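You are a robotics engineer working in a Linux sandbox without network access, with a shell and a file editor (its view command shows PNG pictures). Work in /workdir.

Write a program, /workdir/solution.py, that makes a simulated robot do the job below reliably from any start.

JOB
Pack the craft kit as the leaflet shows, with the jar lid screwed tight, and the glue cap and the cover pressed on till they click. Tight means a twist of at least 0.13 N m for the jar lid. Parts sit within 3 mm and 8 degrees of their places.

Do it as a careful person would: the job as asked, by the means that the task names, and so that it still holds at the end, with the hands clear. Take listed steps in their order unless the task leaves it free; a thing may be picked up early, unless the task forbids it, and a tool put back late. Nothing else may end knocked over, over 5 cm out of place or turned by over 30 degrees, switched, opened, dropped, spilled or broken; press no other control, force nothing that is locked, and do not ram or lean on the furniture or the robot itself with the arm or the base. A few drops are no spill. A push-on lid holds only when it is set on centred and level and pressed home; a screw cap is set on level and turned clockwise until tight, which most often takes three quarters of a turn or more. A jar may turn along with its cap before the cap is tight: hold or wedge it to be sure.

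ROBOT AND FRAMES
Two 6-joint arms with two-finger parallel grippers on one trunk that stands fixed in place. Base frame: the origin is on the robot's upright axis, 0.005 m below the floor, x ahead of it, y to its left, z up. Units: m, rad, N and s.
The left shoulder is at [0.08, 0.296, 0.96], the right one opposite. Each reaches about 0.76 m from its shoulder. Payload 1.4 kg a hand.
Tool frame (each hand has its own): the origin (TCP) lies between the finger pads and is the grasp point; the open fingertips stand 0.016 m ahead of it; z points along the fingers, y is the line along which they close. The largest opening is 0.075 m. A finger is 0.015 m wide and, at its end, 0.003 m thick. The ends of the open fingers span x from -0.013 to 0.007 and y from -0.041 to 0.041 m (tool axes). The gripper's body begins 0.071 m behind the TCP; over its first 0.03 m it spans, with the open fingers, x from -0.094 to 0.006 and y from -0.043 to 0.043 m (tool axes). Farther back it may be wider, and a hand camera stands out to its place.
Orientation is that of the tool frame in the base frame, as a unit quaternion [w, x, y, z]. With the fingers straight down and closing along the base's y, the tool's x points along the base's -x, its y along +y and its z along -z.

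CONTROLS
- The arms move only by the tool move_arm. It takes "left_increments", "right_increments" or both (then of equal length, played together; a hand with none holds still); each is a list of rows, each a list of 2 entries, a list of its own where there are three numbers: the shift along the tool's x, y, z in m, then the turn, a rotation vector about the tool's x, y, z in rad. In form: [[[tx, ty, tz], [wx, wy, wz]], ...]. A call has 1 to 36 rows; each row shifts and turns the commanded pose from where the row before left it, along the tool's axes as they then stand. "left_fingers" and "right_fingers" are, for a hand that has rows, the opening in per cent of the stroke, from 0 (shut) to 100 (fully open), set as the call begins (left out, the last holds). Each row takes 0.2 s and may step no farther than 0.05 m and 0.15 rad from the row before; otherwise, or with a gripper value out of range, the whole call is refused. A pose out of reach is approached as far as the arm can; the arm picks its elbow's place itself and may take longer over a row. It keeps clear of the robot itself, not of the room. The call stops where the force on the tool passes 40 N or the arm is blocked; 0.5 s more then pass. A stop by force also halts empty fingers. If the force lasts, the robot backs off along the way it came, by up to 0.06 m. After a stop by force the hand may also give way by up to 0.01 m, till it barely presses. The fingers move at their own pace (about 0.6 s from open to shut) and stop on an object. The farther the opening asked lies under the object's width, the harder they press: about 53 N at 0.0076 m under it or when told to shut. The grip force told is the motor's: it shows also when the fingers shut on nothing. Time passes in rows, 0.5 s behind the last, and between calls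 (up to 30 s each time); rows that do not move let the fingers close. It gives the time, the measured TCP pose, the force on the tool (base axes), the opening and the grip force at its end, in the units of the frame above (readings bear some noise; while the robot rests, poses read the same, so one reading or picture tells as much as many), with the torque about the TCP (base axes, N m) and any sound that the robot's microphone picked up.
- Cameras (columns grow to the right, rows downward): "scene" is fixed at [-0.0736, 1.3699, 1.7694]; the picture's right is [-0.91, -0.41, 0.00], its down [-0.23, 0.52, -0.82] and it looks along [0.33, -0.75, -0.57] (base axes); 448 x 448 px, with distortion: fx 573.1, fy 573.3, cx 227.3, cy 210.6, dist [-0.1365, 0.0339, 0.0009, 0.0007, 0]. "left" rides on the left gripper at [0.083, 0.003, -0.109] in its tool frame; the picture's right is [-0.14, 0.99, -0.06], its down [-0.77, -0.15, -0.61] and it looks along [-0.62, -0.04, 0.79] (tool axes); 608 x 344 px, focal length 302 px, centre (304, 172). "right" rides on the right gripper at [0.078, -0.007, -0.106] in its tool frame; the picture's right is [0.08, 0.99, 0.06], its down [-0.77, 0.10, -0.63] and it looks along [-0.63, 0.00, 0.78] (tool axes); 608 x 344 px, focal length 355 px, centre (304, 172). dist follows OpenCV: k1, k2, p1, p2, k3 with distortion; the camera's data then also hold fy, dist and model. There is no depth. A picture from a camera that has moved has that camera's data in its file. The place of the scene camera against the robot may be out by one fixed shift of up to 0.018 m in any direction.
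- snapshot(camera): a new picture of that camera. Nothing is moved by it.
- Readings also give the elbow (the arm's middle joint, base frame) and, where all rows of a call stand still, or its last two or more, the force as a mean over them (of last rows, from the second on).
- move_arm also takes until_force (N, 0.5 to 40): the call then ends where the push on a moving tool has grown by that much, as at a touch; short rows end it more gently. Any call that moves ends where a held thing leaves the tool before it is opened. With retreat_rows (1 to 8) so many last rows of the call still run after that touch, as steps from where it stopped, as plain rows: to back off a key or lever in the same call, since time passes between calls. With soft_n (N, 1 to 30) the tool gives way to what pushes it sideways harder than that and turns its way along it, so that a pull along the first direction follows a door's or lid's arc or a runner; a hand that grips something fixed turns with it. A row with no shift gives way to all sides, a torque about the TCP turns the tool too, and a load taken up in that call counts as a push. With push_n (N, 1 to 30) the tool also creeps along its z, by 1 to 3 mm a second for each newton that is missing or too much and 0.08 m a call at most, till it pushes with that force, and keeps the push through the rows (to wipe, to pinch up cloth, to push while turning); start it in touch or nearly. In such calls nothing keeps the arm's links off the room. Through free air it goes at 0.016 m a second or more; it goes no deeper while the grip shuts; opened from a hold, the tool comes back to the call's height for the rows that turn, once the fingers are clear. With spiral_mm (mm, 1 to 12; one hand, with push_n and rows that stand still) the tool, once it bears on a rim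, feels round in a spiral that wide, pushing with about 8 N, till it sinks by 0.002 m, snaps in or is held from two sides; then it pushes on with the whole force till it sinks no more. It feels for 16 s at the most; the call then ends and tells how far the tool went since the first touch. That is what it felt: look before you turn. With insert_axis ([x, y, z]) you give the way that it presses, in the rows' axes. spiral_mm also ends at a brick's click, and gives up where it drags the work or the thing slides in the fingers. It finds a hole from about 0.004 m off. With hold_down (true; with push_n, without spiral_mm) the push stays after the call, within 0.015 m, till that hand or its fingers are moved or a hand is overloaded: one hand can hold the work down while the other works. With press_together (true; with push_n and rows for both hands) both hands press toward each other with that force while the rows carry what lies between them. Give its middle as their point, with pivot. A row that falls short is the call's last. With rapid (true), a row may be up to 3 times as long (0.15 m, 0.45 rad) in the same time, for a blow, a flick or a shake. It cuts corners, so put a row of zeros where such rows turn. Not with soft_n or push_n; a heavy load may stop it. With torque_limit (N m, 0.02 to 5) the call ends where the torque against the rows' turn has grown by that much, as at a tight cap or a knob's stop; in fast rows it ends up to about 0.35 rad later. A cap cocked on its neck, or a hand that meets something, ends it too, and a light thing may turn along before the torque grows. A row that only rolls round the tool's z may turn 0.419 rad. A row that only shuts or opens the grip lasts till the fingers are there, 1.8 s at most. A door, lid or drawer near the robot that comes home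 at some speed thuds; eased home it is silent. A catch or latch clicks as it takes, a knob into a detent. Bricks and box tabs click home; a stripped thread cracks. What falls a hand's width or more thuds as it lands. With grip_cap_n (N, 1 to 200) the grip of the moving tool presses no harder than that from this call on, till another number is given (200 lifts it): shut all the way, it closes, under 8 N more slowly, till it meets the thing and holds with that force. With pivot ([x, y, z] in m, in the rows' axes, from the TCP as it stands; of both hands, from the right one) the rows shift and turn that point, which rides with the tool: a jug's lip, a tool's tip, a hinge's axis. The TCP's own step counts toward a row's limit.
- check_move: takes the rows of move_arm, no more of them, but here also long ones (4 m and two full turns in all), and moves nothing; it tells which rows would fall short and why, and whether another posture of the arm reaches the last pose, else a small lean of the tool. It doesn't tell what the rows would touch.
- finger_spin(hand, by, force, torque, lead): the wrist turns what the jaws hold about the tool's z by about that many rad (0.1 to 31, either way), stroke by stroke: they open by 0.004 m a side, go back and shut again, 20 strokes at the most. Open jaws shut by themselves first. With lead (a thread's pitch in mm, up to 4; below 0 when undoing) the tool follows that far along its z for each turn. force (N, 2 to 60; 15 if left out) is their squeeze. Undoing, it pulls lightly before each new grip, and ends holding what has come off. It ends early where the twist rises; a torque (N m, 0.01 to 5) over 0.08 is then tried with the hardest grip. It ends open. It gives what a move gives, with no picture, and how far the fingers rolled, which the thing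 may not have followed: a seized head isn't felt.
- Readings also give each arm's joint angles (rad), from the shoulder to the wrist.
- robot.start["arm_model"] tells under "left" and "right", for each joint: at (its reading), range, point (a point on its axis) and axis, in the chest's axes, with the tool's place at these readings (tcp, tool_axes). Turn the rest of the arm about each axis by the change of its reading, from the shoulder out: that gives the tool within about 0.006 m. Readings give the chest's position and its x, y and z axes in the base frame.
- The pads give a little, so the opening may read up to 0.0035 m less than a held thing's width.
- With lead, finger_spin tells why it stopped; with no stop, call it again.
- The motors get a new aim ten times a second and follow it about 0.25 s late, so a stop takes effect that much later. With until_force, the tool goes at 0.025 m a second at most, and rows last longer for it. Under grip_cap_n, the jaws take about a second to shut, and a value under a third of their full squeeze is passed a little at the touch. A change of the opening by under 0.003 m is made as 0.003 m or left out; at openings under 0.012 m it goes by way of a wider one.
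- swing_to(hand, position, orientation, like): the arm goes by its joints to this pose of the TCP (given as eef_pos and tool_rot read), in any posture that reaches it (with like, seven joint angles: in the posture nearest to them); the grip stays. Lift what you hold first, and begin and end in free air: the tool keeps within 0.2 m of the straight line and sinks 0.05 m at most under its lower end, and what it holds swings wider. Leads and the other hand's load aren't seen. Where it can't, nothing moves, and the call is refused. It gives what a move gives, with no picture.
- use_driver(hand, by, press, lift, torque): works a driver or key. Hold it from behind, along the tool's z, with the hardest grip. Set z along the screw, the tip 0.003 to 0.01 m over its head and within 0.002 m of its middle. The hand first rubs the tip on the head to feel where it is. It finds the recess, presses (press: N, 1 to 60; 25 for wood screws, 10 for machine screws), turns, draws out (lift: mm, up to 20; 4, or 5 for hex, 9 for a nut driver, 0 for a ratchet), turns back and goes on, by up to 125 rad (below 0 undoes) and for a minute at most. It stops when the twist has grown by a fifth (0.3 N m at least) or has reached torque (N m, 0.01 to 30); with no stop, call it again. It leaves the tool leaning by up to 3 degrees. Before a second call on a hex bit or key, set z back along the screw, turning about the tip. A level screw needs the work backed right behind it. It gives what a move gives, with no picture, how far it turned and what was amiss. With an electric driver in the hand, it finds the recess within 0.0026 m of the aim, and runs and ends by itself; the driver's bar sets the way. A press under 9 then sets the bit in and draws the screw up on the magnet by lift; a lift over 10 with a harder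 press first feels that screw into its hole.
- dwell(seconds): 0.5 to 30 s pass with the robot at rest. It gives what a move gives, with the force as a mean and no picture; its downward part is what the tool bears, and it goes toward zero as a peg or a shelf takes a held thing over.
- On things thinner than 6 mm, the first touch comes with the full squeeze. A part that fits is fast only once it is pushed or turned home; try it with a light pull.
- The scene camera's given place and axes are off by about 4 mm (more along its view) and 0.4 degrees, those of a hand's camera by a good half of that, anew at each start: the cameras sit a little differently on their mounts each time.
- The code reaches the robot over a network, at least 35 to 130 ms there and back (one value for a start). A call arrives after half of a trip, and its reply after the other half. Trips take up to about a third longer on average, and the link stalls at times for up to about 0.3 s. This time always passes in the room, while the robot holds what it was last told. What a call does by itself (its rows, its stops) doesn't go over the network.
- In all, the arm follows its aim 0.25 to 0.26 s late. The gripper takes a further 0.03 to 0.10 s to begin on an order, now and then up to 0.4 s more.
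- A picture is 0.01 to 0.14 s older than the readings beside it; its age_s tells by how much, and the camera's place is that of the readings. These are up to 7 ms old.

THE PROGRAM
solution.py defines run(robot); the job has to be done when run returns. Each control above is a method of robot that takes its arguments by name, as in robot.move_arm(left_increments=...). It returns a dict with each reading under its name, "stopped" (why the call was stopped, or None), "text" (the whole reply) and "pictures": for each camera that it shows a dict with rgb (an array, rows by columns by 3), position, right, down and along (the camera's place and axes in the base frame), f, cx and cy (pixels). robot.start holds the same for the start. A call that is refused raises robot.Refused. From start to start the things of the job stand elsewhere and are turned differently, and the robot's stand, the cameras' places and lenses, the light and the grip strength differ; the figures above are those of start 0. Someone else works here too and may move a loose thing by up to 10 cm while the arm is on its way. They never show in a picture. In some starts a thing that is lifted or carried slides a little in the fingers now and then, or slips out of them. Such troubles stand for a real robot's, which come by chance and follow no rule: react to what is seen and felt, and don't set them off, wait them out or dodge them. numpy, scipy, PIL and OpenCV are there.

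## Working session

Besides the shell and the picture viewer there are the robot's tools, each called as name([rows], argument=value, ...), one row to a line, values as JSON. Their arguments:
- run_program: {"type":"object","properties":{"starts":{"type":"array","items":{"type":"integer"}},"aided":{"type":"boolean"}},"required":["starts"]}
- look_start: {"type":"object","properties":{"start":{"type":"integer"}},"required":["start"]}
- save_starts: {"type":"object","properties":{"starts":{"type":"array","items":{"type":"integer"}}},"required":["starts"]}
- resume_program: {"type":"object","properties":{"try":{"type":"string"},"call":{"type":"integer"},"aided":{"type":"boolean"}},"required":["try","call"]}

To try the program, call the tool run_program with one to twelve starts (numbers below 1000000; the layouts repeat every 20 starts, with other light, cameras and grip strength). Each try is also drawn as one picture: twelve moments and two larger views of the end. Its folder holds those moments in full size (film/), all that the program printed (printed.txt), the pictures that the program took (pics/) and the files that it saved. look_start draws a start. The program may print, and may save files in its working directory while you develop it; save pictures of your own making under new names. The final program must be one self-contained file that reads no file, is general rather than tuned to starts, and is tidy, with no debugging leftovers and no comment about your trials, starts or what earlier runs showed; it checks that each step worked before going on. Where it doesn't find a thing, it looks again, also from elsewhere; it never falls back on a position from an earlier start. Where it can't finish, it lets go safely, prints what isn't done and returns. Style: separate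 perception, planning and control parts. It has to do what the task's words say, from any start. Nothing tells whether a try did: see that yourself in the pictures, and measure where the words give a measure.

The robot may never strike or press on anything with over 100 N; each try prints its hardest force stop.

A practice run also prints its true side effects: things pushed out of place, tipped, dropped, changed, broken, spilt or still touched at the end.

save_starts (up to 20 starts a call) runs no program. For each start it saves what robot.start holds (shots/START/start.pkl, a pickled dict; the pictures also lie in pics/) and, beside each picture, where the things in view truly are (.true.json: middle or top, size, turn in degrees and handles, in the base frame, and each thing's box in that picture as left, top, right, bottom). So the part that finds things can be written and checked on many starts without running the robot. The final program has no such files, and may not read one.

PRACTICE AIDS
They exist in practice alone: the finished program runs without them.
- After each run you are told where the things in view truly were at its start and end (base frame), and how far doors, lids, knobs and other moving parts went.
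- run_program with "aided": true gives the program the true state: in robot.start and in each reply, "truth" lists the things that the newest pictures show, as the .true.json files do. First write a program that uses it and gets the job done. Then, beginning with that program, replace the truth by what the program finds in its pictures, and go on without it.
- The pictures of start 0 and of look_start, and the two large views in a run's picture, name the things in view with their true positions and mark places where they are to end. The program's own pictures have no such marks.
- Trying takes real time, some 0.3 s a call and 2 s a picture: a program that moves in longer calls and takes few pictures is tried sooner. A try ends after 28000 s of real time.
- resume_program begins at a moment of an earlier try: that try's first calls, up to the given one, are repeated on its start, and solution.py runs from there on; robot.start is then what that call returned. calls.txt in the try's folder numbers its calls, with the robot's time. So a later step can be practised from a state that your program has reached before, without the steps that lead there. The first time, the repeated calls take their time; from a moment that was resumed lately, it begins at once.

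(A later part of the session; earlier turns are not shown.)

```bash
cd /workdir && cat src/s1b_kit.py; ls dev; cat dev/ed.py; cat dev/build.py
```

```text
def ring(radius, z, arc=None):
    """Points round the axis; with arc, only that many rad to each side of the x axis."""
    angles = np.linspace(-arc, arc, 4) if arc else np.arange(8) * np.pi / 4
    return np.c_[radius * np.cos(angles), radius * np.sin(angles), z + 0 * angles]


def spots(xs, ys, z):
    return np.array([(x, y, z) for x in xs for y in ys], float)


class Hold(NamedTuple):
    """A place to grip: the fingertips' height, the width, the direction across it (None: any), a handicap."""

    height: float
    width: float
    across: float | None = 0.0
    at: tuple = (0, 0)
    handicap: float = 0.0
    room: float = 16


class Part:
    """A kind of thing in the kit.

    period: the turn after which it looks the same (0 if round). seat: its place in the base.
    patches: (colour, points) that tell it from the others; a round part's x axis faces the camera.
    squeeze: the grip force for it. entry: how far over its seat it begins to engage.
    """

    def __init__(self, name, shape, period, seat, holds, patches, squeeze=25, entry=7):
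        self.name, self.shape, self.period, self.holds, self.patches = name, shape, period, holds, patches
        self.seat, self.squeeze, self.entry = np.array(seat, float), squeeze, entry
        self.righted, self.stances = None, [self]


class Fallen(Part):
    """A further stance of a part, a quarter turn on from the one before (righted): first lying, then upturned."""

    def __init__(self, part, period, patches, upturned_shape=None):
        manner, shape = ("upturned", upturned_shape) if upturned_shape else ("lying", Tipped(part.shape))
        holds = [Hold(max(shape.height / 2 - 9, 2.5), part.holds[0].width, side * np.pi / 2) for side in (-1, 1)]
        super().__init__(f"{manner} {part.name}", shape, period, part.seat, holds, patches, part.squeeze)
        self.righted, self.stances = part.stances[-1], part.stances
        self.stances.append(self)


def turned_like(part, pose, model):
    """Of the poses in which the part looks the same, the one nearest to the model."""
    turn = yaw_of(inverse(pose) @ model)
    return pose @ upright(0, 0, 0, turn - wrap(turn, part.period) if part.period else turn)


def chalk(colour, x):
    shape = Shape((15, 66, 0), 15).block((15, 65.9, 0), 0.65, 14.6)
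    for y in (-12.3, 12.3):
        shape.lines((-7.55, y, 1), (-7.55, y, 15.1), (7.55, y, 15.1), (7.55, y, 1))
    return Part(colour + " chalk", shape, np.pi, (x, -26, 10),
                [Hold(8.3, 15), Hold(8.3, 66, np.pi / 2, handicap=0.6), Hold(7.5, 15, at=(0, 20), handicap=2)],
                [("black", ring(4, 15)), (colour, spots((-3, 3), (18, 28), 15)),
                 (colour, spots((-3, 3), (-18, -28), 15)), ("not black", ring(24, 7))])


CHALKS = [chalk(colour, -92 + 33 * i) for i, colour in enumerate(("orange", "yellow", "grey", "pink"))]
STAMP = Part("stamp",
             Shape((30, 30, 0), 27).block((29.9, 29.9, 0), 4.4, 26.7).loops((28, 28, 0), 0)
             .loops(disc(5.66), 27.5, contrast=DARKER).loops(disc(10.13), 27.5, contrast=DARK_LINE),
             np.pi / 2, (45, -40, 10), [Hold(10.5, 30)],
             [("ink", ring(1.5, 27)), ("wood", ring(12, 27))])
SPOOL = Part("spool",
             Shape(disc(17), 42).cone(16.5, 4, 16.5, 41, contrast=REDDER).cone(17, 38, 17, 42, opaque=False)
             .loops(disc(17), 0, 42).loops(disc(16.5), 4.5, contrast=REDDER)
             .loops(disc(17), 37.9, contrast=LESS_RED).loops(disc(4.6), 41, contrast=DARKER),
             0, (40, 41, 17), [Hold(16, 34)],
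             [("yarn", ring(16, 22, 0.8)), ("pale wood", ring(11, 42)), ("not black", ring(16, 22, 0.8))], entry=24)
ROLL = Part("sticker roll",
            Shape(disc(21), 20).cone(20.9, 0, 20.9, 19.9).loops(disc(20.9), 0.1, 19.9).pocket(disc(12.3), 1, 19.4),
            0, (84, -1, 17), [Hold(4.5, 42)],
            [("white", ring(16.5, 20)), ("shade", ring(4, 20))], entry=12)
BOTTLE = Part("glue bottle",
              Shape(disc(13), 60).cone(13.1, 0, 13.1, 39).cone(13.1, 39, 11, 43.6)
              .cone(5.6, 45, 5.6, 50).cone(5.6, 50, 2.1, 60).loops(disc(13.1), 1)
              .loops(disc(13.1), 10.7, contrast=DARKER).loops(disc(13.1), 15.6, contrast=LIGHTER)
              .loops(disc(11), 43.6).loops(disc(5.6), 44.8).loops(disc(2.1), 60),
              0, (-85, 40, 10), [Hold(17, 26), Hold(31, 26, handicap=4)],
              [("blue", ring(13, 13, 0.8)), ("label", ring(13, 37, 0.8)), ("white", ring(8, 45))], squeeze=18)
JAR = Part("glitter jar",
           Shape(disc(18), 43).cone(17.9, 0, 17.9, 32, opaque=False).cone(16.8, 2, 16.8, 30, contrast=GOLDEN)
           .loops(disc(17.8), 0).loops(disc(16.8), 1.9, 30, contrast=GOLDEN).loops(disc(15.4), 42.3),
           0, (-22, 40, 10), [Hold(14, 36), Hold(24, 36, handicap=4)],
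           [("glitter", ring(11, 30.6)), ("dim glitter", ring(16.8, 16, 0.8)), ("clear", ring(-15.4, 38, 0.6))])
CAP = Part("glue cap",
           Shape(disc(8.8), 20).cone(8.5, 0, 6.9, 20).loops(disc(8.5), 0.1).loops(disc(6.9), 20),
           0, (-85, 40, 54.6), [Hold(5, 17)],
           [("red", ring(3, 20)), ("red", ring(8, 10, 0.5)),
            ("not red", np.vstack([spots([0], (-16, 16), 10), (-15, 0, 20), (15, 0, 0)]))], entry=16)
LID = Part("jar lid",
           Shape(disc(18.5), 11).cone(18.4, 0, 18.4, 10.7).loops(disc(18.4), 0.8).loops(disc(18.2), 10.7),
           0, (-22, 40, 45), [Hold(2.5, 37)],
           [("black", ring(13, 11)), ("not black", ring(29, 5))], entry=8.5)
HANDLE = Shape((70, 16, 0), 101.5).block((68.6, 15.3, 0), 81, 99.6)
HANDLE_HULL = np.vstack([spots((-35, 35), (-8, 8), z) for z in (81, 100)])
COVER = Part("cover",
             Shape((234.6, 144.3, 10), 101.5, 2.5).block((68.6, 15.3, 0), 81, 99.6)
             .loops((231.9, 141.7, 9), 1.3, contrast=TEAL_LINE),
             np.pi, (0, 0, 4.5),
             [Hold(85, 16, np.pi / 2), Hold(85, 70, handicap=0.7), Hold(85, 16, np.pi / 2, (-16, 0), 4)],
             [("teal", ring(4, 99)), ("teal", spots((-29, -15, 15, 29), [0], 99)),
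              ("not teal", spots((-50, 0, 50), (-30, 30), 92))], squeeze=45, entry=12.5)
CARRIER = {CAP: BOTTLE, LID: JAR}
FASTENED = [CAP, LID, COVER]
PARTS = CHALKS + [STAMP, SPOOL, ROLL, BOTTLE, JAR] + FASTENED

FALLEN = [
    Fallen(STAMP, 2 * np.pi, [("wood", ring(5, 30)), ("wood", spots((-6, 10), (-11, 11), 30)),
                              ("rubber", spots([-11.5], (-8, 0, 8), 29))]),
    Fallen(SPOOL, np.pi, [("yarn", ring(7, 32)), ("pale wood", spots((-19, 19), (-4, 4), 33.5))]),
    Fallen(ROLL, np.pi, [("white", ring(8, 41)), ("white", spots((-8.5, 8.5), (-10, 0, 10), 40))]),
    Fallen(BOTTLE, 2 * np.pi, [("lit label", ring(4, 26)), ("white", spots((-25, 20), [0], 22)),
                               ("lit blue", spots([-17], (-5, 0, 5), 25.5))]),
    Fallen(JAR, 2 * np.pi, [("lit glitter", ring(5, 34)), ("lit glitter", spots([-15], (-6, 6), 33)),
                            ("clear", spots([16], (-6, 0, 6), 31))]),
    Fallen(CAP, 2 * np.pi, [("red", ring(3, 16)), ("not red", ring(19, 8))]),
    Fallen(LID, 2 * np.pi, [("black", ring(3, 36.5)), ("not black", ring(30, 18))]),
    Fallen(STAMP, np.pi / 2, [("rubber", ring(10, 27)), ("not red", ring(24, 27))],
           Shape((30, 30, 0), 27).block((29.9, 29.9, 0), 0.3, 22.6).loops((28, 28, 0), 27)),
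    Fallen(CAP, 0, CAP.patches, Shape(disc(8.8), 20).cone(6.9, 0, 8.5, 20).loops(disc(6.9), 0).loops(disc(8.5), 20)),
    Fallen(LID, 0, LID.patches, LID.shape)]
LID_MOUTH = Shape(disc(18.5), 11).loops(disc(15.9), 10.9, contrast=DARKER)  # all that tells an upturned lid


def base_shape():
    shape = Shape((240, 150, 12.5), 41, 3).block((240, 150, 12.5), 0, 4.5).block((226.4, 136.2, 6.5), 4.5, 17)
    for part in CHALKS + [STAMP, BOTTLE, JAR]:
        shape.pocket(part.shape.outline + [1.6, 1.6, 0 if part.period else 0.8], 10, 15.8, part.seat[:2])
    for part in CHALKS:
        shape.loops((12.2, 56.4, 0), 10, at=part.seat[:2])
    for part, radius, top in ((SPOOL, 3.8, 40), (ROLL, 11.3, 28.2)):
        shape.cone(radius, 17, radius, top, part.seat[:2]).loops(disc(radius), 17, top, at=part.seat[:2])
    return shape


BASE = Part("base", base_shape(), 2 * np.pi, (0, 0, 0),
            [Hold(20, 22.6, None, (84, -1))] + [Hold(11.5, 16.4, 0, (x, -26), 0.2, 13) for x in (-9.5, -75.5)], [], 45)
BY_THE_ROLL = Hold(21.5, 42, None, (84, -1))  # for the base, once the roll covers its hub
FINGERTIP = [(-26.8, 0, -10), (-6.6, 0, 16), (5.3, 0, 16), (5.3, 2.7, 16), (5.3, 7.8, -12)]

# Colours as (middle, spread) of the tones that View.tones gives.
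PALETTE = {
    "teal": ((-0.51, 0.1, -0.25), (0.14, 0.12, 0.25)), "black": ((-0.03, 0.08, -0.65), (0.045, 0.07, 0.16)),
    "orange": ((0.4, -0.3, -0.25), (0.09, 0.21, 0.19)), "yellow": ((0.06, -0.59, -0.13), (0.07, 0.18, 0.19)),
    "grey": ((-0.06, 0.15, -0.14), (0.04, 0.06, 0.17)), "pink": ((0.39, 0.31, -0.09), (0.09, 0.12, 0.18)),
    "ink": ((0.01, 0.0, -0.65), (0.06, 0.1, 0.16)), "wood": ((0.07, -0.09, -0.11), (0.05, 0.08, 0.16)),
    "yarn": ((0.42, -0.15, -0.43), (0.1, 0.18, 0.25)), "pale wood": ((0.07, -0.1, -0.06), (0.05, 0.08, 0.17)),
    "white": ((-0.06, 0.1, 0.1), (0.04, 0.06, 0.19)), "shade": ((-0.02, 0.03, -0.65), (0.04, 0.07, 0.23)),
    "blue": ((-0.05, 0.15, -0.54), (0.07, 0.12, 0.22)), "label": ((-0.03, 0.04, -0.01), (0.04, 0.08, 0.22)),
    "lit blue": ((-0.22, 0.45, -0.33), (0.1, 0.17, 0.22)), "lit label": ((-0.04, 0.05, 0.22), (0.04, 0.08, 0.2)),
    "lit glitter": ((0.03, -0.17, -0.13), (0.045, 0.075, 0.16)), "rubber": ((0.35, -0.05, -0.4), (0.12, 0.15, 0.22)),
    "red": ((0.53, 0.0, -0.42), (0.15, 0.2, 0.25)), "clear": ((-0.03, 0.06, 0.04), (0.03, 0.05, 0.15)),
    "glitter": ((0.03, -0.08, -0.11), (0.045, 0.09, 0.16)), "dim glitter": ((0.03, -0.05, -0.3), (0.045, 0.09, 0.18)),
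}

__pycache__
ba.pkl
ba.py
basefits.pkl
bias.py
build.py
calib.pkl
cases.pkl
cases.py
colours.pkl
colours2.pkl
cols.pkl
cols.py
cover.py
crop2.py
crops.py
ctx
data.py
drags.txt
e_.py
ed.py
endcheck.py
final_030.py
final_043.py
final_065.py
final_068.py
final_072.py
find_new.pkl
find_new.txt
find_old.pkl
fing.py
fit_b.py
fit_c.py
fit_e.py
fit_f.py
fit_p.py
fit_q.py
gone.pkl
gz.py
hand.py
hist.py
hooks.py
judge.py
kin.py
lay.py
layouts.pkl
leaf.py
lg
lid.txt
ls.py
models.py
mont.py
ortho.py
ov.py
prof
rect.py
resume.txt
show.py
side.py
src_057
src_062
src_065
src_068
src_before_righting
st.py
summ
surveys.py
syn_a.txt
syn_b.txt
t_.py
t_2.py
t_3.py
t_4.py
t_bias.py
t_cap.py
t_cast.py
t_chain.py
t_doubt.py
t_fall.py
t_fall2.py
t_fall3.py
t_find.py
t_fing.py
t_fol.py
t_fol2.py
t_gone.py
t_grip.py
t_hand.py
t_hand2.py
t_hang.py
t_held.py
t_hollow.py
t_jar.py
t_pal.py
t_pal2.py
t_pal3.py
t_plan.py
t_right.py
t_seat.py
t_seat2.py
t_seat3.py
t_sheet.py
t_sink.py
t_sink2.py
t_spool.py
t_spool2.py
t_spool3.py
t_spool4.py
t_spool5.py
t_spool6.py
t_sunk.py
t_syn.py
t_syn2.py
t_x.py
tip.txt
tips.py
tmp_c.py
vis.py
where.py
x_drag.py
x_far.py
x_lid.py
x_play.py
x_res.py
x_spool.py
x_stiff.py
x_thr.py
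x_tip.py
xlib.py
zoom.py
zoomp.py
def sub(f,a,b):
    import glob
    f=glob.glob('/workdir/src/'+f+'_*.py')[0] if '.' not in f else '/workdir/'+f
    s=open(f).read(); assert s.count(a)==1,(a,s.count(a)); open(f,'w').write(s.replace(a,b))
def between(f,a,b,new):
    import glob
    s=open(glob.glob(f'/workdir/src/{f}_*')[0]).read(); i=s.index(a); sub(f,s[i:s.index(b,i)],new)
import glob,sys
s=''.join(open(f).read() for f in sorted(glob.glob('/workdir/src/s*.py')))
if len(sys.argv)<2 or sys.argv[1]!='final':
    for f in ['hooks']+sys.argv[1:]: s+=f"\nexec(compile(open('/workdir/dev/{f}.py').read(),'{f}','exec'))\n"
open('/workdir/solution.py','w').write(s)
```

```bash
cd /workdir && sed -n 262,318p src/s5_plan.py; ls; ls runs 2>/dev/null | tail -5; cat dev/x_tip.py; cat dev/x_drag.py; cat dev/hooks.py
```

```text
            tight[rooms.min(0) <= 0] = np.inf
            veiled = space.clearance(carried(tools[able], LINE_OF_SIGHT), 0.004, things) < 0
            cost[able] = strain + tight + veiled + space.trespass(centres, radii).max(1)
        for failed_hand, tool in self.failures:
            alike = (norm((tools - tool)[..., :3, 3]) < 0.03) & (norm((tools - tool)[..., :3, 0]) < 0.45)
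            cost += 0.6 * alike * (failed_hand == hand)
        return cost

    def blindness(self, hand, tools, base):
        """A cost for tool poses from which little of the base shows."""
        points = apply(base, spots(range(-110, 111, 20), range(-66, 67, 22), 17) * self.scene.size)
        seen = carried(np.linalg.inv(tools @ self.scene.calibration.mounts[hand]), points)
        share = (np.abs(seen[..., :2]) < FIELD_OF_VIEW * seen[..., 2:]).all(-1).mean(-1)
        return np.where(share > 0.05, 8 * np.maximum(0.2 - share, 0), np.inf)

    def options(self, hand, part, hold, pose, others, final=False):
        """For each grasp: its least cost over the part's like-looking turns, and the pose so turned."""
        grasps, leans = self.grasps(hold)
        variants = pose @ frames(0, turns(2, np.arange(0, 6.28, part.period or np.pi / 12)))
        tools = variants[None] @ grasps[:, None]
        shifts = [self.standoff(part, hold, tools), UP * (0.075 if part is COVER and final else 0.028)]
        cost = self.effort(hand, tools, shifts, self.opening(hold) - 0.008 * final, part, pose, others,
                           reserve=0.3 if final else 0.15)
        if final:
            cost += self.blindness(hand, moved(tools, shifts[1]), pose @ frame(-part.seat * self.scene.size))
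        most = {LID: 0, CAP: 0.25, COVER: 0.7}.get(part, 0.5) if final else np.inf
        lean_cost = np.where(np.abs(leans) > most, np.inf, (1.5 if final else 0.3) * leans**2 - np.minimum(leans, 0))
        lean_cost += 5 * np.maximum(leans - (0.5 if final else 0.86), 0)
        return cost.min(1) + lean_cost + hold.handicap * (1 if final else 0.25), variants[cost.argmin(1)]

    def _others(self, part, on_base=False):
        under = (BASE, CARRIER.get(part)) if on_base else ()
        return {other: pose for other, pose in self.scene.poses().items() if other is not part and other not in under}

    def table_of(self, part, pose, final=False, others=None):
        """The options of each hand and hold for the part at this pose; final means that the pose is its seat."""
        others = self._others(part, self.scene.on_base(pose)) if others is None else others
        holds = [BY_THE_ROLL] if part is BASE and ROLL in self.scene.seated else part.holds
        return {(hand, hold): self.options(hand, part, hold, pose, others, final)
                for hand in HANDS for hold in holds if norm((pose[:3, 3] - ROOT[hand])[:2]) < 0.8}

    def link(self, part, picks, puts, final=False):
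        """The cheapest move that two tables of options have in common, if any."""
        best = None
        for hand, hold in (key for key in picks if key in puts):
            cost = picks[hand, hold][0] + puts[hand, hold][0]
            k = cost.argmin()
            if cost[k] < (best.cost if best else np.inf):
                best = Move(cost[k], part, hand, hold, self.grasps(hold)[0][k], picks[hand, hold][1][k],
                            puts[hand, hold][1][k], "seat" if final else "slide" if part is BASE else "relay")
        return best

    def resting_places(self, part, base, keep_clear):
        """Free poses on the table, the handiest first, each with a cost."""
        scene, start = self.scene, self.scene.loose[part]
        places = table_grid(WORK_AREA, 0.025, scene.calibration.table).reshape(-1, 3)
        places = places[(beyond(self.space.table_planes, places) < 0) & (places[:, 0] > 0.27)]
__pycache__
dev
pics
runs
shots
solution.py
src
start0
v
073_start396
073_start397
073_start398
073_start399
073_start400
# practice only: lays parts over, so that there are fallen parts to look at and to right
def tip(P,part,upturn=False):
    sc=P.scene; lying=part.stances[1]; flip=upright(0,0,0,np.pi); leave=sc.leave; done=[]
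    if upturn: mover,result=lying,part.stances[2]
    else: mover,result=part,lying
    def my_leave(p,pose):
        leave(p,pose)
        if p is mover and tilt_of(pose)>0.8: sc.loose[result]=sc.loose.pop(p.righted)@flip; done.append(1)
    sc.leave=my_leave; keep=part.holds; R=P.planner.rightings
    if upturn:
        lo=part.shape.laid_over; part.shape.laid_over=lambda size=1:lo(size) if size==1 else flip@lo(size)
    else: part.righted=lying; part.holds=[Hold(max(part.shape.height/2-9,2.5),keep[0].width,s*np.pi/2) for s in(-1,1)]
    try:
        for _ in range(5):
            if done or mover not in sc.loose: break
            m=P.planner.toward_upright(mover)
            if not m: break
            try: P.execute(m)
            except Setback as s: print(s)
    finally:
        del sc.leave; part.righted=None; part.holds=keep; part.shape.__dict__.pop('laid_over',None)
    LOG('TIPPED',result.name,bool(done),result in sc.loose)
    return bool(done)
def MAIN(P):
    sc=P.scene; P.begin(); P.survey(); mode=open('/workdir/dev/tip.txt').read().split()
    for up in (False,True):
        for part in [STAMP,JAR,CAP,LID] if 'few' in mode else [STAMP,SPOOL,ROLL,BOTTLE,JAR,CAP,LID]:
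            if up and (len(part.stances)<3 or 'up' not in mode): continue
            if tip(P,part,up) and 'look' in mode:
                st=sc.stance(part); place=sc.loose[st][:3,3] if st else sc.lost[part]
                for h,j in P.planner.lookouts_on(place): P.look_from(h,j)
        if 'look' in mode: [P.look_from(h,j) for h,j in P.planner.lookouts()]
    if 'pack' in mode:
        P.park(); pickle.dump(_state(P),open(f"state_{_H['n']}.pkl",'wb')); LOG('ALLTIPPED',_H['n'])
        for st in [s for s in sc.loose if s.righted]: sc.lose(st,sc.loose[st])
        P.begin=lambda:None; P.pack()
def MAIN(P):
    import glob
    run_,call=open('/workdir/dev/resume.txt').read().split()
    restore(P,pickle.load(open(glob.glob(f'/workdir/runs/{run_}*')[0]+f'/state_{call}.pkl','rb'))); _H['n']=int(call)
    sc,pl,arms=P.scene,P.planner,P.arms; hand='right'; arms.load=lambda h:arms.readings[h+'_wrist_force'][2]+0.28*arms.readings[h+'_wrist_force'][0]; JOINT_LIMITS[0,2]=0.04
    for swings,psi,past,angle,length,force in eval(open('/workdir/dev/drags.txt').read()):
        start=sc.loose[LID]; away=(start[:3,3]-ROOT[hand])*[1,1,0]
        swing, lean, roll = (a.ravel() for a in np.meshgrid(swings, np.arange(0.6, 1.4, 0.02), [-1.5,-1.1,1.1,1.5]))
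        axes = tool_axes(np.arctan2(away[1], away[0]) + swing, lean, roll)
        corners = np.einsum("nij,nj->ni", axes, TIP_CORNERS[(axes[:, 2] @ TIP_CORNERS.T).argmin(1)])
        touch=start[:3,3]+(UP*(11 if force else 5)+(18.5+past)*rot(UP*psi)@unit(away))*sc.size; pull=-length*rot(UP*angle)@unit(away); tools=frames(touch-corners,axes)
        c=pl.effort(hand,tools,[UP*0.025,pull],0,LID,start,pl._others(LID))+lean; k=c.argmin()
        if c[k]==np.inf: print('no'); continue
        move=Move(0,LID,hand,None,inverse(start)@tools[k],start,shifted(start,pull),'drag')
        P.travel(hand, P.calibration.joints_for(hand, shifted(move.start @ move.grasp, UP * 0.025)), 0.0)
        tool=P.locate(move)@move.grasp
        arms.reach(hand, shifted(tool, UP * 0.003*bool(force)), 0.0015, pace=0.005); force and arms.bear(hand, force); dz=(arms.tool(hand)-tool)[2,3]
        arms.straight(hand, shifted(arms.tool(hand), pull), pace=0.005); f=arms.load(hand); arms.ease(hand); arms.lift(hand, 0.04, pace=0.01, rest=2)
        sc.lose(LID,move.goal); P.search(LID); end=sc.loose[LID]
        print(psi,past,angle,force,'roll',roll[k],'swing',swing[k],'lean %.2f'%lean[k],'dz %.1f'%(dz*1000),'f',f,'moved',((end-start)[:2,3]*1000).round(),'r %.3f -> %.3f'%(norm(away),norm((end[:3,3]-ROOT[hand])[:2])))
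# dev only: logs to log.txt, keeps views (views.pkl) and planner states (state_CALL.pkl)
import pickle,time,traceback
np.set_printoptions(suppress=True,precision=1,linewidth=220)
_H=dict(n=0,pic=0,f=None,depth=0)
def LOG(*a):
    if _H['f'] is None: _H['f']=open('log.txt','w',buffering=1)
    print(*a,file=_H['f'])
def TW(a,b): return twist_between(a,b)*([1000]*3+[57.3]*3)
class _R:
    def __init__(s,r): s.r=r; s.start=r.start; s.Refused=r.Refused
    def __getattr__(s,name):
        def f(**kw):
            _H['n']+=1; r=getattr(s.r,name)(**kw)
            if name=='snapshot':
                _H['pic']+=1; _H['last']=r; LOG(f"  #{_H['n']} pic {_H['pic']}"); return r
            h=kw.get('hand') or ('left' if 'left_increments' in kw else 'right')
            ex=' | '.join(l for l in r['text'].split('\n') if not l.startswith(('time','left_','right_','chest','left joints allow','right joints allow','head')))
            o={k:v for k,v in kw.items() if not k.endswith(('increments','axis','fingers'))}
            LOG(f"  {'!' if ex else ''}#{_H['n']} {name[:4]} {h[0]} n{len(kw.get(h+'_increments',[]))} t{r.get('time')}",np.array(r[h+'_eef_pos'])*1000,'F',np.array(r[h+'_wrist_force']),'Mz',r[h+'_moment'][2],'o',r[h+'_opening'],o or '',ex)
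            return r
        return f
def _wrap(cls,name,after=None,before=None):
    g=getattr(cls,name)
    def f(s,*a,**k):
        if before: before(s,*a,**k)
        r=g(s,*a,**k)
        if after: after(s,r,*a,**k)
        return r
    setattr(cls,name,f)
def _look(s,v,h):
    v.id=_H['pic']; pic=dict(_H['last']['pictures'][h]); pic['rgb']=cv2.imencode('.png',pic['rgb'])[1]
    pickle.dump(dict(pic=pic,st={k:x for k,x in s.readings.items() if k not in('pictures','truth','text')},cam=h,truth=_H['last'].get('truth'),state=_state(_H['P'])),open(f'v{v.id:03d}.pkl','wb'))
_wrap(Arms,'look',_look)
def _f0(s,h,path,*a,**k): _H['f0']=(h,s.joints(h),path[-1].copy(),s.slack[h].copy(),_H['n'])
def _f1(s,r,h,*a,**k): pickle.dump((*_H['f0'],s.slack[h].copy(),s.joints(h),s.push,s.load(h),k.get('rest',1)),open('follow.pkl','ab'))
_wrap(Arms,'follow',_f1,_f0)
ALL=[s for p in PARTS+[BASE] for s in p.stances]
_SH={id(p.shape):p.name for p in ALL[::-1]}
def _fit(s,r,*a,**k):
    sh=s.shape.members[0][0] if isinstance(s.shape,Group) else s.shape
    if _H['depth'] or not s.count or id(sh) not in _SH: return
    LOG(f"    fit {s.view.id} {_SH[id(sh)]} q{s.quality:.2f} c{getattr(s,'colours',1):.2f} sh{s.share:.2f} n{s.count}",TW(s.guess,s.pose))
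    pickle.dump((s.view.id,_SH[id(sh)],inverse(s.view.camera)@s.pose,s.size),open('fits.pkl','ab'))
_wrap(Sighting,'__init__',_fit); _wrap(Fit,'__init__',lambda s,r,*a,**k:type(s) is Fit and _fit(s,r))
def _in(s,*a,**k): _H['depth']+=1
def _out(s,r,*a,**k):
    _H['depth']-=1
    if len(a)>1: LOG(' FIND',{p.name:(s.loose[p][:2,3]*1000).round().tolist() if p in s.loose else None for p in a[1]})
_wrap(Scene,'find_parts',_out,_in); _wrap(Scene,'find_base',_out,_in)
def _state(P):
    sc=P.scene; C=sc.calibration
    return dict(state=C.state.copy(),cov=C.covariance.copy(),mounts=C.mounts,tt=dict(C.table_colours),loose={p.name:x for p,x in sc.loose.items()},seated={p.name:x for p,x in sc.seated.items()},held=sc.held and sc.held.name,in_hand=sc.in_hand,fast=[p.name for p in sc.fast],foot=P.space.footprints,working=P.working)
def _ex(s,m):
    pickle.dump(_state(s),open(f"state_{_H['n']}.pkl",'wb'))
    LOG(f"MOVE @{_H['n']} {m.part.name} {m.kind} {m.hand} lean{np.arccos(min(1,-m.grasp[2,2]))*57:.0f} w{m.hold and m.hold.width} cost{m.cost:.1f}",m.start[:2,3]*1000,m.goal[:2,3]*1000,f'cpu{time.process_time():.0f}')
_wrap(Packer,'execute',before=_ex)
_TN={STAMP:'stamp block',SPOOL:'yarn spool',ROLL:'sticker roll',BOTTLE:'glue bottle',JAR:'glitter jar',CAP:'bottle cap',LID:'jar lid',COVER:'kit cover',BASE:'kit base'}
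def TRUE(part):
    T=_H['last'].get('truth') or []; b=[t for t in T if t['name']=='kit base']; ts=[t for t in T if t['name']==_TN.get(part,'chalk pastel')]
    if not b or not ts: return ''
    b=b[0]; R=rot(UP*np.radians(b['yaw'])); k=b['size'][0]/0.24
    d,t=min(((((np.array(t['centre'])-b['centre'])@R*1000-part.seat*k)[:2],t) for t in ts),key=lambda x:norm(x[0]))
    return f"TRUE {d} z{(np.array(t['foot_top_z'])-b['foot_top_z'][0])*1000-part.seat[2]*k} tilt{t['tilt']} yaw{t['yaw']-b['yaw']}"
_wrap(Packer,'gauge',lambda s,r,m,**a:LOG(' gauge'+'S'*len(a),TW(r[2],r[1]),TRUE(m.part)))
_wrap(Packer,'execute',lambda s,r,m:m.kind in('seat','screw','press') and LOG(' DONE',m.part.name,TRUE(m.part),*([round(s.screwed,1),LID in s.scene.fast]*(m.kind=='screw'))))
_wrap(Scene,'observe_seated',lambda s,r,v,p,b:LOG(' seated' if r else ' DOUBT',p.name,r,TRUE(p)))
_wrap(Scene,'fingertips_over',lambda s,r,*a:LOG(f' gauge tips {r*1000:.1f}'))
_wrap(Fit,'departure',lambda s,r:LOG(f'    dep {r:.2f}'))
_si=Setback.__init__
def _sb(s,*a): LOG('SETBACK' if 'torque grew' not in a[0] else ' torque',*a); _si(s,*a)
Setback.__init__=_sb
def restore(P,st):
    N={p.name:p for p in ALL}; C=P.calibration; sc=P.scene
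    C.state,C.covariance,C.mounts=st['state'].copy(),st['cov'].copy(),st['mounts']; sc.loose={N[n]:x for n,x in st['loose'].items()}; sc.seated={N[n]:(st['seated'][n] if isinstance(st['seated'],dict) else N[n].seat) for n in st['seated']}; sc.base_found=True
    C.table_colours={h:(t if t[0]>5 else (np.exp(t[2])-8)*np.exp([t[0],0,t[1]])/np.exp([t[0],0,t[1]]).mean()) for h,t in (st.get('tt') or dict.fromkeys(HANDS,np.array([0.07,-0.18,5.0]))).items()}
    sc.fast={N[n] for n in st.get('fast',['glue cap'])}; sc.held=N.get(st['held']); sc.in_hand=st['in_hand']; P.space.footprints=st['foot']; P.space.learn(); P.working=st['working']
def MAIN(P): P.pack()
def run(robot):
    _H.update(n=0,pic=0,f=None,depth=0); P=_H['P']=Packer(_R(robot))
    try: MAIN(P)
    except Exception: LOG('CRASH',traceback.format_exc()); print(traceback.format_exc()[-400:])
    LOG('END',[p.name for p in P.scene.undone()],f'cpu{time.process_time():.0f}')
```

```bash
cd /workdir && nproc && free -g | head -2 && cat runs/073_start397/printed.txt && grep -n -i "left the\|stopp\|thud" runs/073_start397/calls.txt | cut -c1-220 | head; wc -l runs/073_start397/calls.txt; tail -30 runs/073_start397/calls.txt | cut -c1-160; cat dev/x_res.py
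```

```text
2
               total        used        free      shared  buff/cache   available
Mem:               3           0           3           0           0           3
the orange chalk has moved
the orange chalk sits askew
stopped in row 4 (right hand): the held thing left the tool; the commanded pose is now the measured one
no way to get at the spool
Traceback (most recent call last):
  File "solution.py", line 2261, in run
    packer.pack()
    ~~~~~~~~~~~^^
  File "solution.py", line 2251, in pack
    self.step(part)
    ~~~~~~~~~^^^^^^
  File "solution.py", line 2239, in step
    self.execute(move)
    ~~~~~~~~~~~~^^^^^^
  File "solution.py", line 2194, in execute
    getattr(self, move.kind)(move)
    ~~~~~~~~~~~~~~~~~~~~~~~~^^^^^^
  File "solution.py", line 2067, in drag
    self.search(move.part)
    ~~~~~~~~~~~^^^^^^^^^^^
  File "solution.py", line 1925, in search
    place, views = self.scene.lost[part], []
                   ~~~~~~~~~~~~~~~^^^^^^
KeyError: <<run_path>.Fallen object at 0x7fd0c76487d0>
287 runs/073_start397/calls.txt
258 392.7 s snapshot
259 405.0 s move_arm
260 405.1 s snapshot
261 406.2 s move_arm
262 406.2 s snapshot
263 408.5 s move_arm
264 410.6 s move_arm
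265 410.7 s snapshot
266 412.9 s move_arm
267 412.9 s snapshot
268 415.8 s move_arm
269 415.8 s snapshot
270 418.1 s move_arm
271 419.9 s move_arm
272 421.4 s move_arm
273 423.0 s move_arm
274 423.9 s move_arm
275 425.9 s move_arm
276 425.9 s snapshot
277 458.8 s move_arm
278 458.9 s snapshot
279 461.1 s move_arm
280 462.6 s move_arm
281 464.2 s move_arm
282 465.7 s move_arm
283 467.3 s move_arm
284 468.8 s move_arm
285 470.4 s move_arm
286 474.7 s move_arm
287 477.0 s move_arm
def MAIN(P):
    import glob
    run_,call=open('/workdir/dev/resume.txt').read().split()
    restore(P,pickle.load(open(glob.glob(f'/workdir/runs/{run_}*')[0]+f'/state_{call}.pkl','rb'))); _H['n']=int(call)
    P.begin=lambda:None; P.pack()
```

```bash
cd /workdir && cat src/s2_track.py src/s3_calib.py
```

```text
# ======================================================================================
# Perception
# ======================================================================================


class View:
    """A picture of a hand camera, with the arm's readings at that moment."""

    FINGER = [(6, 0, 16), (-6, 0, 16), (6, 2, 16), (7, 9, -14), (8, 28, -55), (8, 28, -70), (-72, 0, -62)]
    PALM = list(itertools.product((8, -94), (-66, 66), (-62, -90)))

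    def __init__(self, picture, readings, hand):
        reading = tool_reading(readings, hand)
        self.hand, self.joints, self.opening = hand, backward(hand, reading), readings[hand + "_opening"]
        self.focal, self.centre = picture["f"], np.array([picture["cx"], picture["cy"]]) - 0.5
        u, _, v = np.linalg.svd(np.array([picture["right"], picture["down"], picture["along"]]).T)
        self.given_mount = inverse(reading) @ frame(picture["position"], u @ v)
        self.image = cv2.GaussianBlur(np.asarray(picture["rgb"], np.float32), (0, 0), 0.6)
        self.table_colour = None
        self.place(reading, self.given_mount)

    def place(self, tool, mount):
        """Sets where the tool and the camera truly are, and masks the gripper out."""
        self.tool, self.camera = tool, tool @ mount
        self.free = np.ones(self.image.shape[:2], np.uint8)
        finger = np.array(self.FINGER) * MM + [0, self.opening / 2, 0]
        for side in (-1, 1):
            self.blank(self.free, apply(tool, finger[[0, 1, 2, 3, 6]] * [1, side, 1]), 4)
            self.blank(self.free, apply(tool, finger[[1, 3, 4, 5, 6]] * [1, side, 1]), 5)
        self.blank(self.free, apply(tool, np.array(self.PALM) * MM), 12)

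    def pixels(self, points):
        local = (points - self.camera[:3, 3]) @ self.camera[:3, :3]
        return local[..., :2] * (self.focal / np.maximum(local[..., 2:], 0.002)) + self.centre

    def blank(self, mask, points, margin):
        polygon = cv2.convexHull(np.clip(self.pixels(points), -2e4, 2e4).round().astype(np.int32))
        cv2.fillConvexPoly(mask, polygon, 0)
        cv2.polylines(mask, [polygon], True, 0, 2 * margin)

    def mask_without(self, hulls):
        mask = self.free.copy()
        for hull in hulls:
            self.blank(mask, hull, 3)
        return mask

    @staticmethod
    def within(pixels, mask):
        height, width = mask.shape
        x, y = pixels[..., 0] + 0.5, pixels[..., 1] + 0.5
        inside = (x > 4) & (x < width - 4) & (y > 4) & (y < height - 4)
        return inside & (mask[(y * inside).astype(int), (x * inside).astype(int)] > 0)

    def edge_pixels(self, points, tangents):
        pixels = self.pixels(points)
        along = unit(self.pixels(points + 1e-4 * tangents) - pixels)
        return pixels, along[..., ::-1] * [1, -1]

    def nearest_edges(self, pixels, normals, contrasts, spread):
        """For each pixel: the offset of the likeliest edge along its normal, and a weight."""
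        reach = max(2.5, np.ceil(2.5 * spread)) + 3
        offsets = np.arange(-reach, reach + 0.1, 0.5)
        line = pixels[:, None] + offsets[:, None] * normals[:, None]
        own = sum(sample(self.image, line + k * normals[:, None, ::-1] * [1, -1]) for k in (-0.7, 0.7)) / 2
        profile, count = own.copy(), np.ones(len(own))
        for k in (-2, -1, 1, 2):
            alike = (norm(np.roll(pixels, k, 0) - pixels) < 9) & ((np.roll(normals, k, 0) * normals).sum(1) > 0.8)
            profile[alike] += np.roll(own, k, 0)[alike]
            count += alike
        profile /= count[:, None, None]
        tinted = np.einsum("npc,nc->np", profile, contrasts[:, :3])
        slope = np.select([contrasts[:, 3:] > 0, contrasts.any(1, keepdims=True)],
                          [tinted[:, 6:-6] - np.maximum(tinted[:, :-12], tinted[:, 12:]),
                           tinted[:, 7:-5] - tinted[:, 5:-7]], norm(profile[:, 7:-5] - profile[:, 5:-7]))
        before, here, after, offsets = slope[:, :-2], np.maximum(slope[:, 1:-1], 0), slope[:, 2:], offsets[7:-7]
        score = here / (here + 5) * np.exp(-0.5 * (offsets / spread) ** 2) * ((here >= before) & (here > after))
        best = np.arange(len(pixels)), score.argmax(1)
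        curve = np.minimum(before[best] - 2 * here[best] + after[best], -1e-6)
        return offsets[best[1]] + np.clip(0.25 * (before[best] - after[best]) / curve, -0.5, 0.5), score[best]

    def edge_field(self):
        """Edge strength and direction per pixel, as a vector of the doubled angle."""
        gx, gy = cv2.Sobel(self.image, -1, 1, 0) / 8, cv2.Sobel(self.image, -1, 0, 1) / 8
        xx, xy, yy = (np.einsum("ijc,ijc->ij", a, b) for a, b in ((gx, gx), (gx, gy), (gy, gy)))
        return cv2.GaussianBlur(np.dstack([xx - yy, 2 * xy]) * (self.free / (xx + yy + 16))[..., None], (0, 0), 1.5)

    def tones(self):
        """The pixels' tones against the table as it shows in this picture."""
        colours = self.image[self.free > 0][::7]
        table = colours[(np.abs(tones_of(colours / self.table_colour)) < [0.1, 0.16, 0.35]).all(1)]
        return tones_of(self.image / np.median(np.vstack([table, [self.table_colour] * 300]), 0).astype(np.float32))

    def likeness(self, colour, pixels):
        """From 0 to 1: how well the pixels match a colour of the palette, or with "not", fail to."""
        middle, spread = PALETTE[colour.removeprefix("not ")]
        distance = np.square((sample(self.tones, pixels) - middle) / spread).sum(-1)
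        return 1 - 1 / (1 + (distance / 4) ** 3) if colour.startswith("not ") else 1 / (1 + (distance / 7) ** 3)


def tones_of(colours):
    """Red over green, blue over green and brightness, on a soft log scale; the table's colour counts as (1, 1, 1)."""
    red, green, blue = np.moveaxis(np.log(colours + 0.4), -1, 0)
    return np.stack([red - green, blue - green, np.log((colours.mean(-1) + 0.4) / 1.4)], -1)


def sample(image, pixels):
    """Bilinear samples at an array of pixels."""
    count = pixels.size // 2
    grid = np.zeros((count // 256 + 1, 256, 2), np.float32)
    grid.reshape(-1, 2)[:count] = pixels.reshape(-1, 2)
    values = cv2.remap(image, grid, None, cv2.INTER_LINEAR, borderMode=cv2.BORDER_REPLICATE)
    return values.reshape(-1, *image.shape[2:])[:count].reshape(pixels.shape[:-1] + image.shape[2:])


def doubled(normals):
    return np.stack([normals[..., 0] ** 2 - normals[..., 1] ** 2, 2 * normals[..., 0] * normals[..., 1]], -1)


class Fit:
    """Fits a shape's edges to a picture, starting from a guess.

    leeway holds the standard deviations of the guess: three shifts and three turns along the given axes.
    """

    def __init__(self, view, shape, size, guess, leeway, hidden_by=(), search=0, spread=3, axes=np.eye(3)):
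        self.view, self.shape, self.size, self.guess = view, shape, size, guess
        self.stiffness = np.kron(np.eye(2), axes) @ np.diag(1 / np.square(leeway)) @ np.kron(np.eye(2), axes.T)
        self.mask = view.mask_without(hidden_by)
        self.pose, self.quality, self.count, self.share = guess, 0.0, 0, 0.0
        self.covariance = np.linalg.inv(self.stiffness)
        for start in [guess] + (self._seeds(search) if search else []):
            self._refine(start, spread)

    @property
    def support(self):
        """The quality, marked down where it rests on few edges."""
        return self.quality * self.count / (self.count + 15)

    def departure(self):
        """By how many pixels the edges found lie off those of the guess."""
        rows = self._rows(self.pose, self._edges(self.pose)[0])[2]
        return np.sqrt(np.mean(np.square(rows @ twist_between(self.pose, self.guess))))

    def _edges(self, pose):
        marks = self.shape.edges(apply(inverse(pose), self.view.camera[:3, 3]) / self.size)
        keep = self.view.within(self.view.pixels(apply(pose, marks[:, :3] * self.size)), self.mask)
        return marks[keep], keep.sum() / max(len(keep), 1)

    def _rows(self, pose, marks):
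        """Pixels and normals of the edges, and how a twist of the shape moves them along the normals."""
        view, points = self.view, apply(pose, marks[:, :3] * self.size)
        pixels, normals = view.edge_pixels(points, marks[:, 3:6] @ pose[:3, :3].T)
        depth = (points - view.camera[:3, 3]) @ view.camera[:3, 2:3]
        push = np.c_[normals * view.focal, -(normals * (pixels - view.centre)).sum(1)] / depth @ view.camera[:3, :3].T
        return pixels, normals, np.c_[push, np.cross(points - pose[:3, 3], push)]

    def _seeds(self, search):
        """Poses near the guess at which the edges, slid over the picture, match best."""
        marks, found = self._edges(self.guess)[0], []
        if len(marks) < 12:
            return []
        marks = marks[::len(marks) // 200 + 1]
        steps = np.arange(-search, search + 1, 2.0)
        slides = np.stack(np.meshgrid(steps, steps), -1).reshape(-1, 2)
        turn_step = 4 / max(np.abs(self._rows(self.guess, marks)[2][:, 5]).max(), 1e-6)
        turn_count = min(int(2 / np.sqrt(self.stiffness[5, 5]) / turn_step), 4)
        for k in range(-turn_count, turn_count + 1):
            pose = nudged(self.guess, np.r_[0, 0, 0, UP * k * turn_step])
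            pixels, normals, rows = self._rows(pose, marks)
            score = np.einsum("spk,pk->s", sample(self.view.edge_field, pixels + slides[:, None]), doubled(normals))
            grid = score.reshape(len(steps), -1)
            solver = np.linalg.solve(rows.T @ rows + 4 * self.stiffness, rows.T)
            found += [(score[i], pose, solver @ (normals @ slides[i]))
                      for i in np.flatnonzero((grid == cv2.dilate(grid, np.ones((3, 3)))) & (grid > 0.6 * grid.max()))]
        return [nudged(pose, twist) for _, pose, twist in sorted(found, key=lambda f: -f[0])[:3]]

    def _refine(self, pose, spread):
        for spreads in ((spread, spread, 2, 2), (1.5, 1.2, 1, 1, 1)):
            marks, share = self._edges(pose)
            if len(marks) < 12:
                return
            for s in spreads:
                pixels, normals, rows = self._rows(pose, marks)
                offsets, weights = self.view.nearest_edges(pixels, normals, marks[:, 6:], s)
                weighted = rows.T * weights / (s * s * (0.5 + len(marks) / 200))
                covariance = np.linalg.inv(weighted @ rows + self.stiffness)
                pull = weighted @ offsets + self.stiffness @ twist_between(pose, self.guess)
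                pose = nudged(pose, covariance @ pull)
        if weights.sum() / (len(marks) + 15) > self.support:
            self.pose, self.quality, self.count, self.share = pose, weights.mean(), len(marks), share
            self.covariance = covariance


class Calibration:
    """Kalman filter over the arms' errors, the kit's scale and the base's pose, fed with sightings of the base."""

    ARM = {"left": slice(0, 12), "right": slice(12, 24)}  # joint offsets, sag per lever, camera turn
    TRUNK, BASE, SCALE = slice(24, 30), slice(30, 34), 34
    CHEST = frame((0, 0, 0.96))
    PLAY = np.diag(np.square([0.001, 0.0012, 0.001, 0.003, 0.003, 0.003]))

    def __init__(self):
        arm = [0] * 6 + [0.01, 0.01, 0.05] + [0] * 3
        arm_spread = [0.012] * 3 + [0.04, 0.03, 0.03] + [0.015, 0.015, 0.05] + [0.003] * 3
        self.state = np.array(2 * arm + [0, 0, 0, 0, -0.01, 0] + [0.5, 0, 0.74, 0] + [0.97])
        self.covariance = np.diag(np.square(2 * arm_spread + [0.01, 0.004, 0.003, 0.006, 0.01, 0.003] +
                                            [1, 1, 0.015, 3] + [0.03]))
        self.mounts, self.table_colours = {}, {}

    @property
    def base(self):
        return upright(*self.state[self.BASE])

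    @property
    def table(self):
        return self.state[self.BASE][2]

    @property
    def size(self):
        """Metres per nominal millimetre of the kit."""
        return self.state[self.SCALE] * MM

    def _trunk(self, state):
        return nudged(self.CHEST, state[self.TRUNK]) @ inverse(self.CHEST)

    def _joint_errors(self, hand, joints, state):
        arm = state[self.ARM[hand]]
        tool, chain = forward(hand, joints)
        middle = tool[..., :3, 3] + tool[..., :3, :3] @ [-0.03, 0, -0.12]
        levers = ((middle[..., None, :] - chain[..., :3, :]) * turns(2, joints[..., 0])[..., None, :, 0]).sum(-1)
        return arm[:6] + (levers * arm[6:9]) @ np.eye(6)[1:4]

    def tool_at(self, hand, joints, state=None):
        """Where the tool truly is at these joint readings."""
        state = self.state if state is None else state
        return self._trunk(state) @ forward(hand, joints + self._joint_errors(hand, joints, state))[0]

    def joints_for(self, hand, poses):
        """The joint readings at which the tool truly is at these poses."""
        joints = backward(hand, inverse(self._trunk(self.state)) @ poses)
        readings = joints - self._joint_errors(hand, joints - self.state[self.ARM[hand]][:6], self.state)
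        readings[..., 2] *= joints[..., 2] > 0
        return readings

    def _rig(self, view, state):
        mount = frame(axes=rot(state[self.ARM[view.hand]][9:])) @ self.mounts.get(view.hand, view.given_mount)
        return self.tool_at(view.hand, view.joints, state), mount

    def place(self, view):
        view.place(*self._rig(view, self.state))
        view.table_colour = self.table_colours.get(view.hand)
        return view

    def see_table(self, views):
        """Measures each camera's colour cast on the table in front of the robot."""
        points = spots(np.linspace(0.28, 0.65, 40), np.linspace(-0.4, 0.4, 80), self.table)
        for hand in HANDS:
            colours = [sample(view.image, pixels)[view.within(pixels, view.free)]
                       for view in views if view.hand == hand for pixels in [view.pixels(points)]]
            self.table_colours[hand] = np.median(np.vstack(colours), 0)

    def see_fingers(self, views):
        """Measures where a hand's camera sits against the open fingertips; returns whether they were made out."""
        fingers, fits = Shape(disc(1), 0, 1.0), []
        for side in (-1, 1):
            fingers.lines(*((np.array(FINGERTIP) + [0, views[0].opening / 2 / MM, 0]) * [1, side, 1]))
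        for view in views:
            view.place(np.eye(4), view.given_mount)
            view.free[:] = 1
            for depth in np.linspace(-0.008, 0.008, 5):
                guess = frame(depth * view.camera[:3, 2])
                fit = Fit(view, fingers, MM, guess, [0.003] * 3 + [1e-5] * 3, search=20)
                fits.append(Fit(view, fingers, MM, fit.pose, [0.003] * 3 + [1e-5] * 3))
        best = max(fits, key=lambda fit: fit.quality)
        self.mounts[best.view.hand] = inverse(best.pose) @ best.view.given_mount
        return best.quality > 0.74

    def loosen_base(self, spread, pose=None):
        """Allows for the base having moved by about this much, to the pose if one is given."""
        index = self.BASE.start + np.array([0, 1, 3])
        if pose is not None:
            self.state[index] = pose[0, 3], pose[1, 3], yaw_of(pose)
        self.covariance[index, index] += np.square([spread, spread, 8 * spread])

    def see_base(self, view, fit, gate=60):
        """Takes a sighting in, unless it is at odds with what is known."""
        seen = inverse(view.camera) @ fit.pose

        def miss(state):
            tool, mount = self._rig(view, state)
            scaled = frame(seen[:3, 3] * state[self.SCALE] * MM / fit.size, seen[:3, :3])
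            return twist_between(upright(*state[self.BASE]), tool @ mount @ scaled)

        lever = np.eye(6)
        lever[:3, 3:] = np.cross(np.eye(3), fit.pose[:3, 3] - view.camera[:3, 3]).T
        noise, state = fit.covariance + lever @ self.PLAY @ lever.T, self.state
        for _ in range(2):
            here = miss(state)
            slope = np.array([miss(state + step) - here for step in 1e-4 * np.eye(len(state))]).T / 1e-4
            surprise = -here - slope @ (self.state - state)
            weight = np.linalg.inv(slope @ self.covariance @ slope.T + noise)
            gain = self.covariance @ slope.T @ weight
            state = self.state + gain @ surprise
        if surprise @ weight @ surprise > gate:
            return False
        covariance = self.covariance - gain @ slope @ self.covariance
        self.state, self.covariance = state, (covariance + covariance.T) / 2
        return True
```

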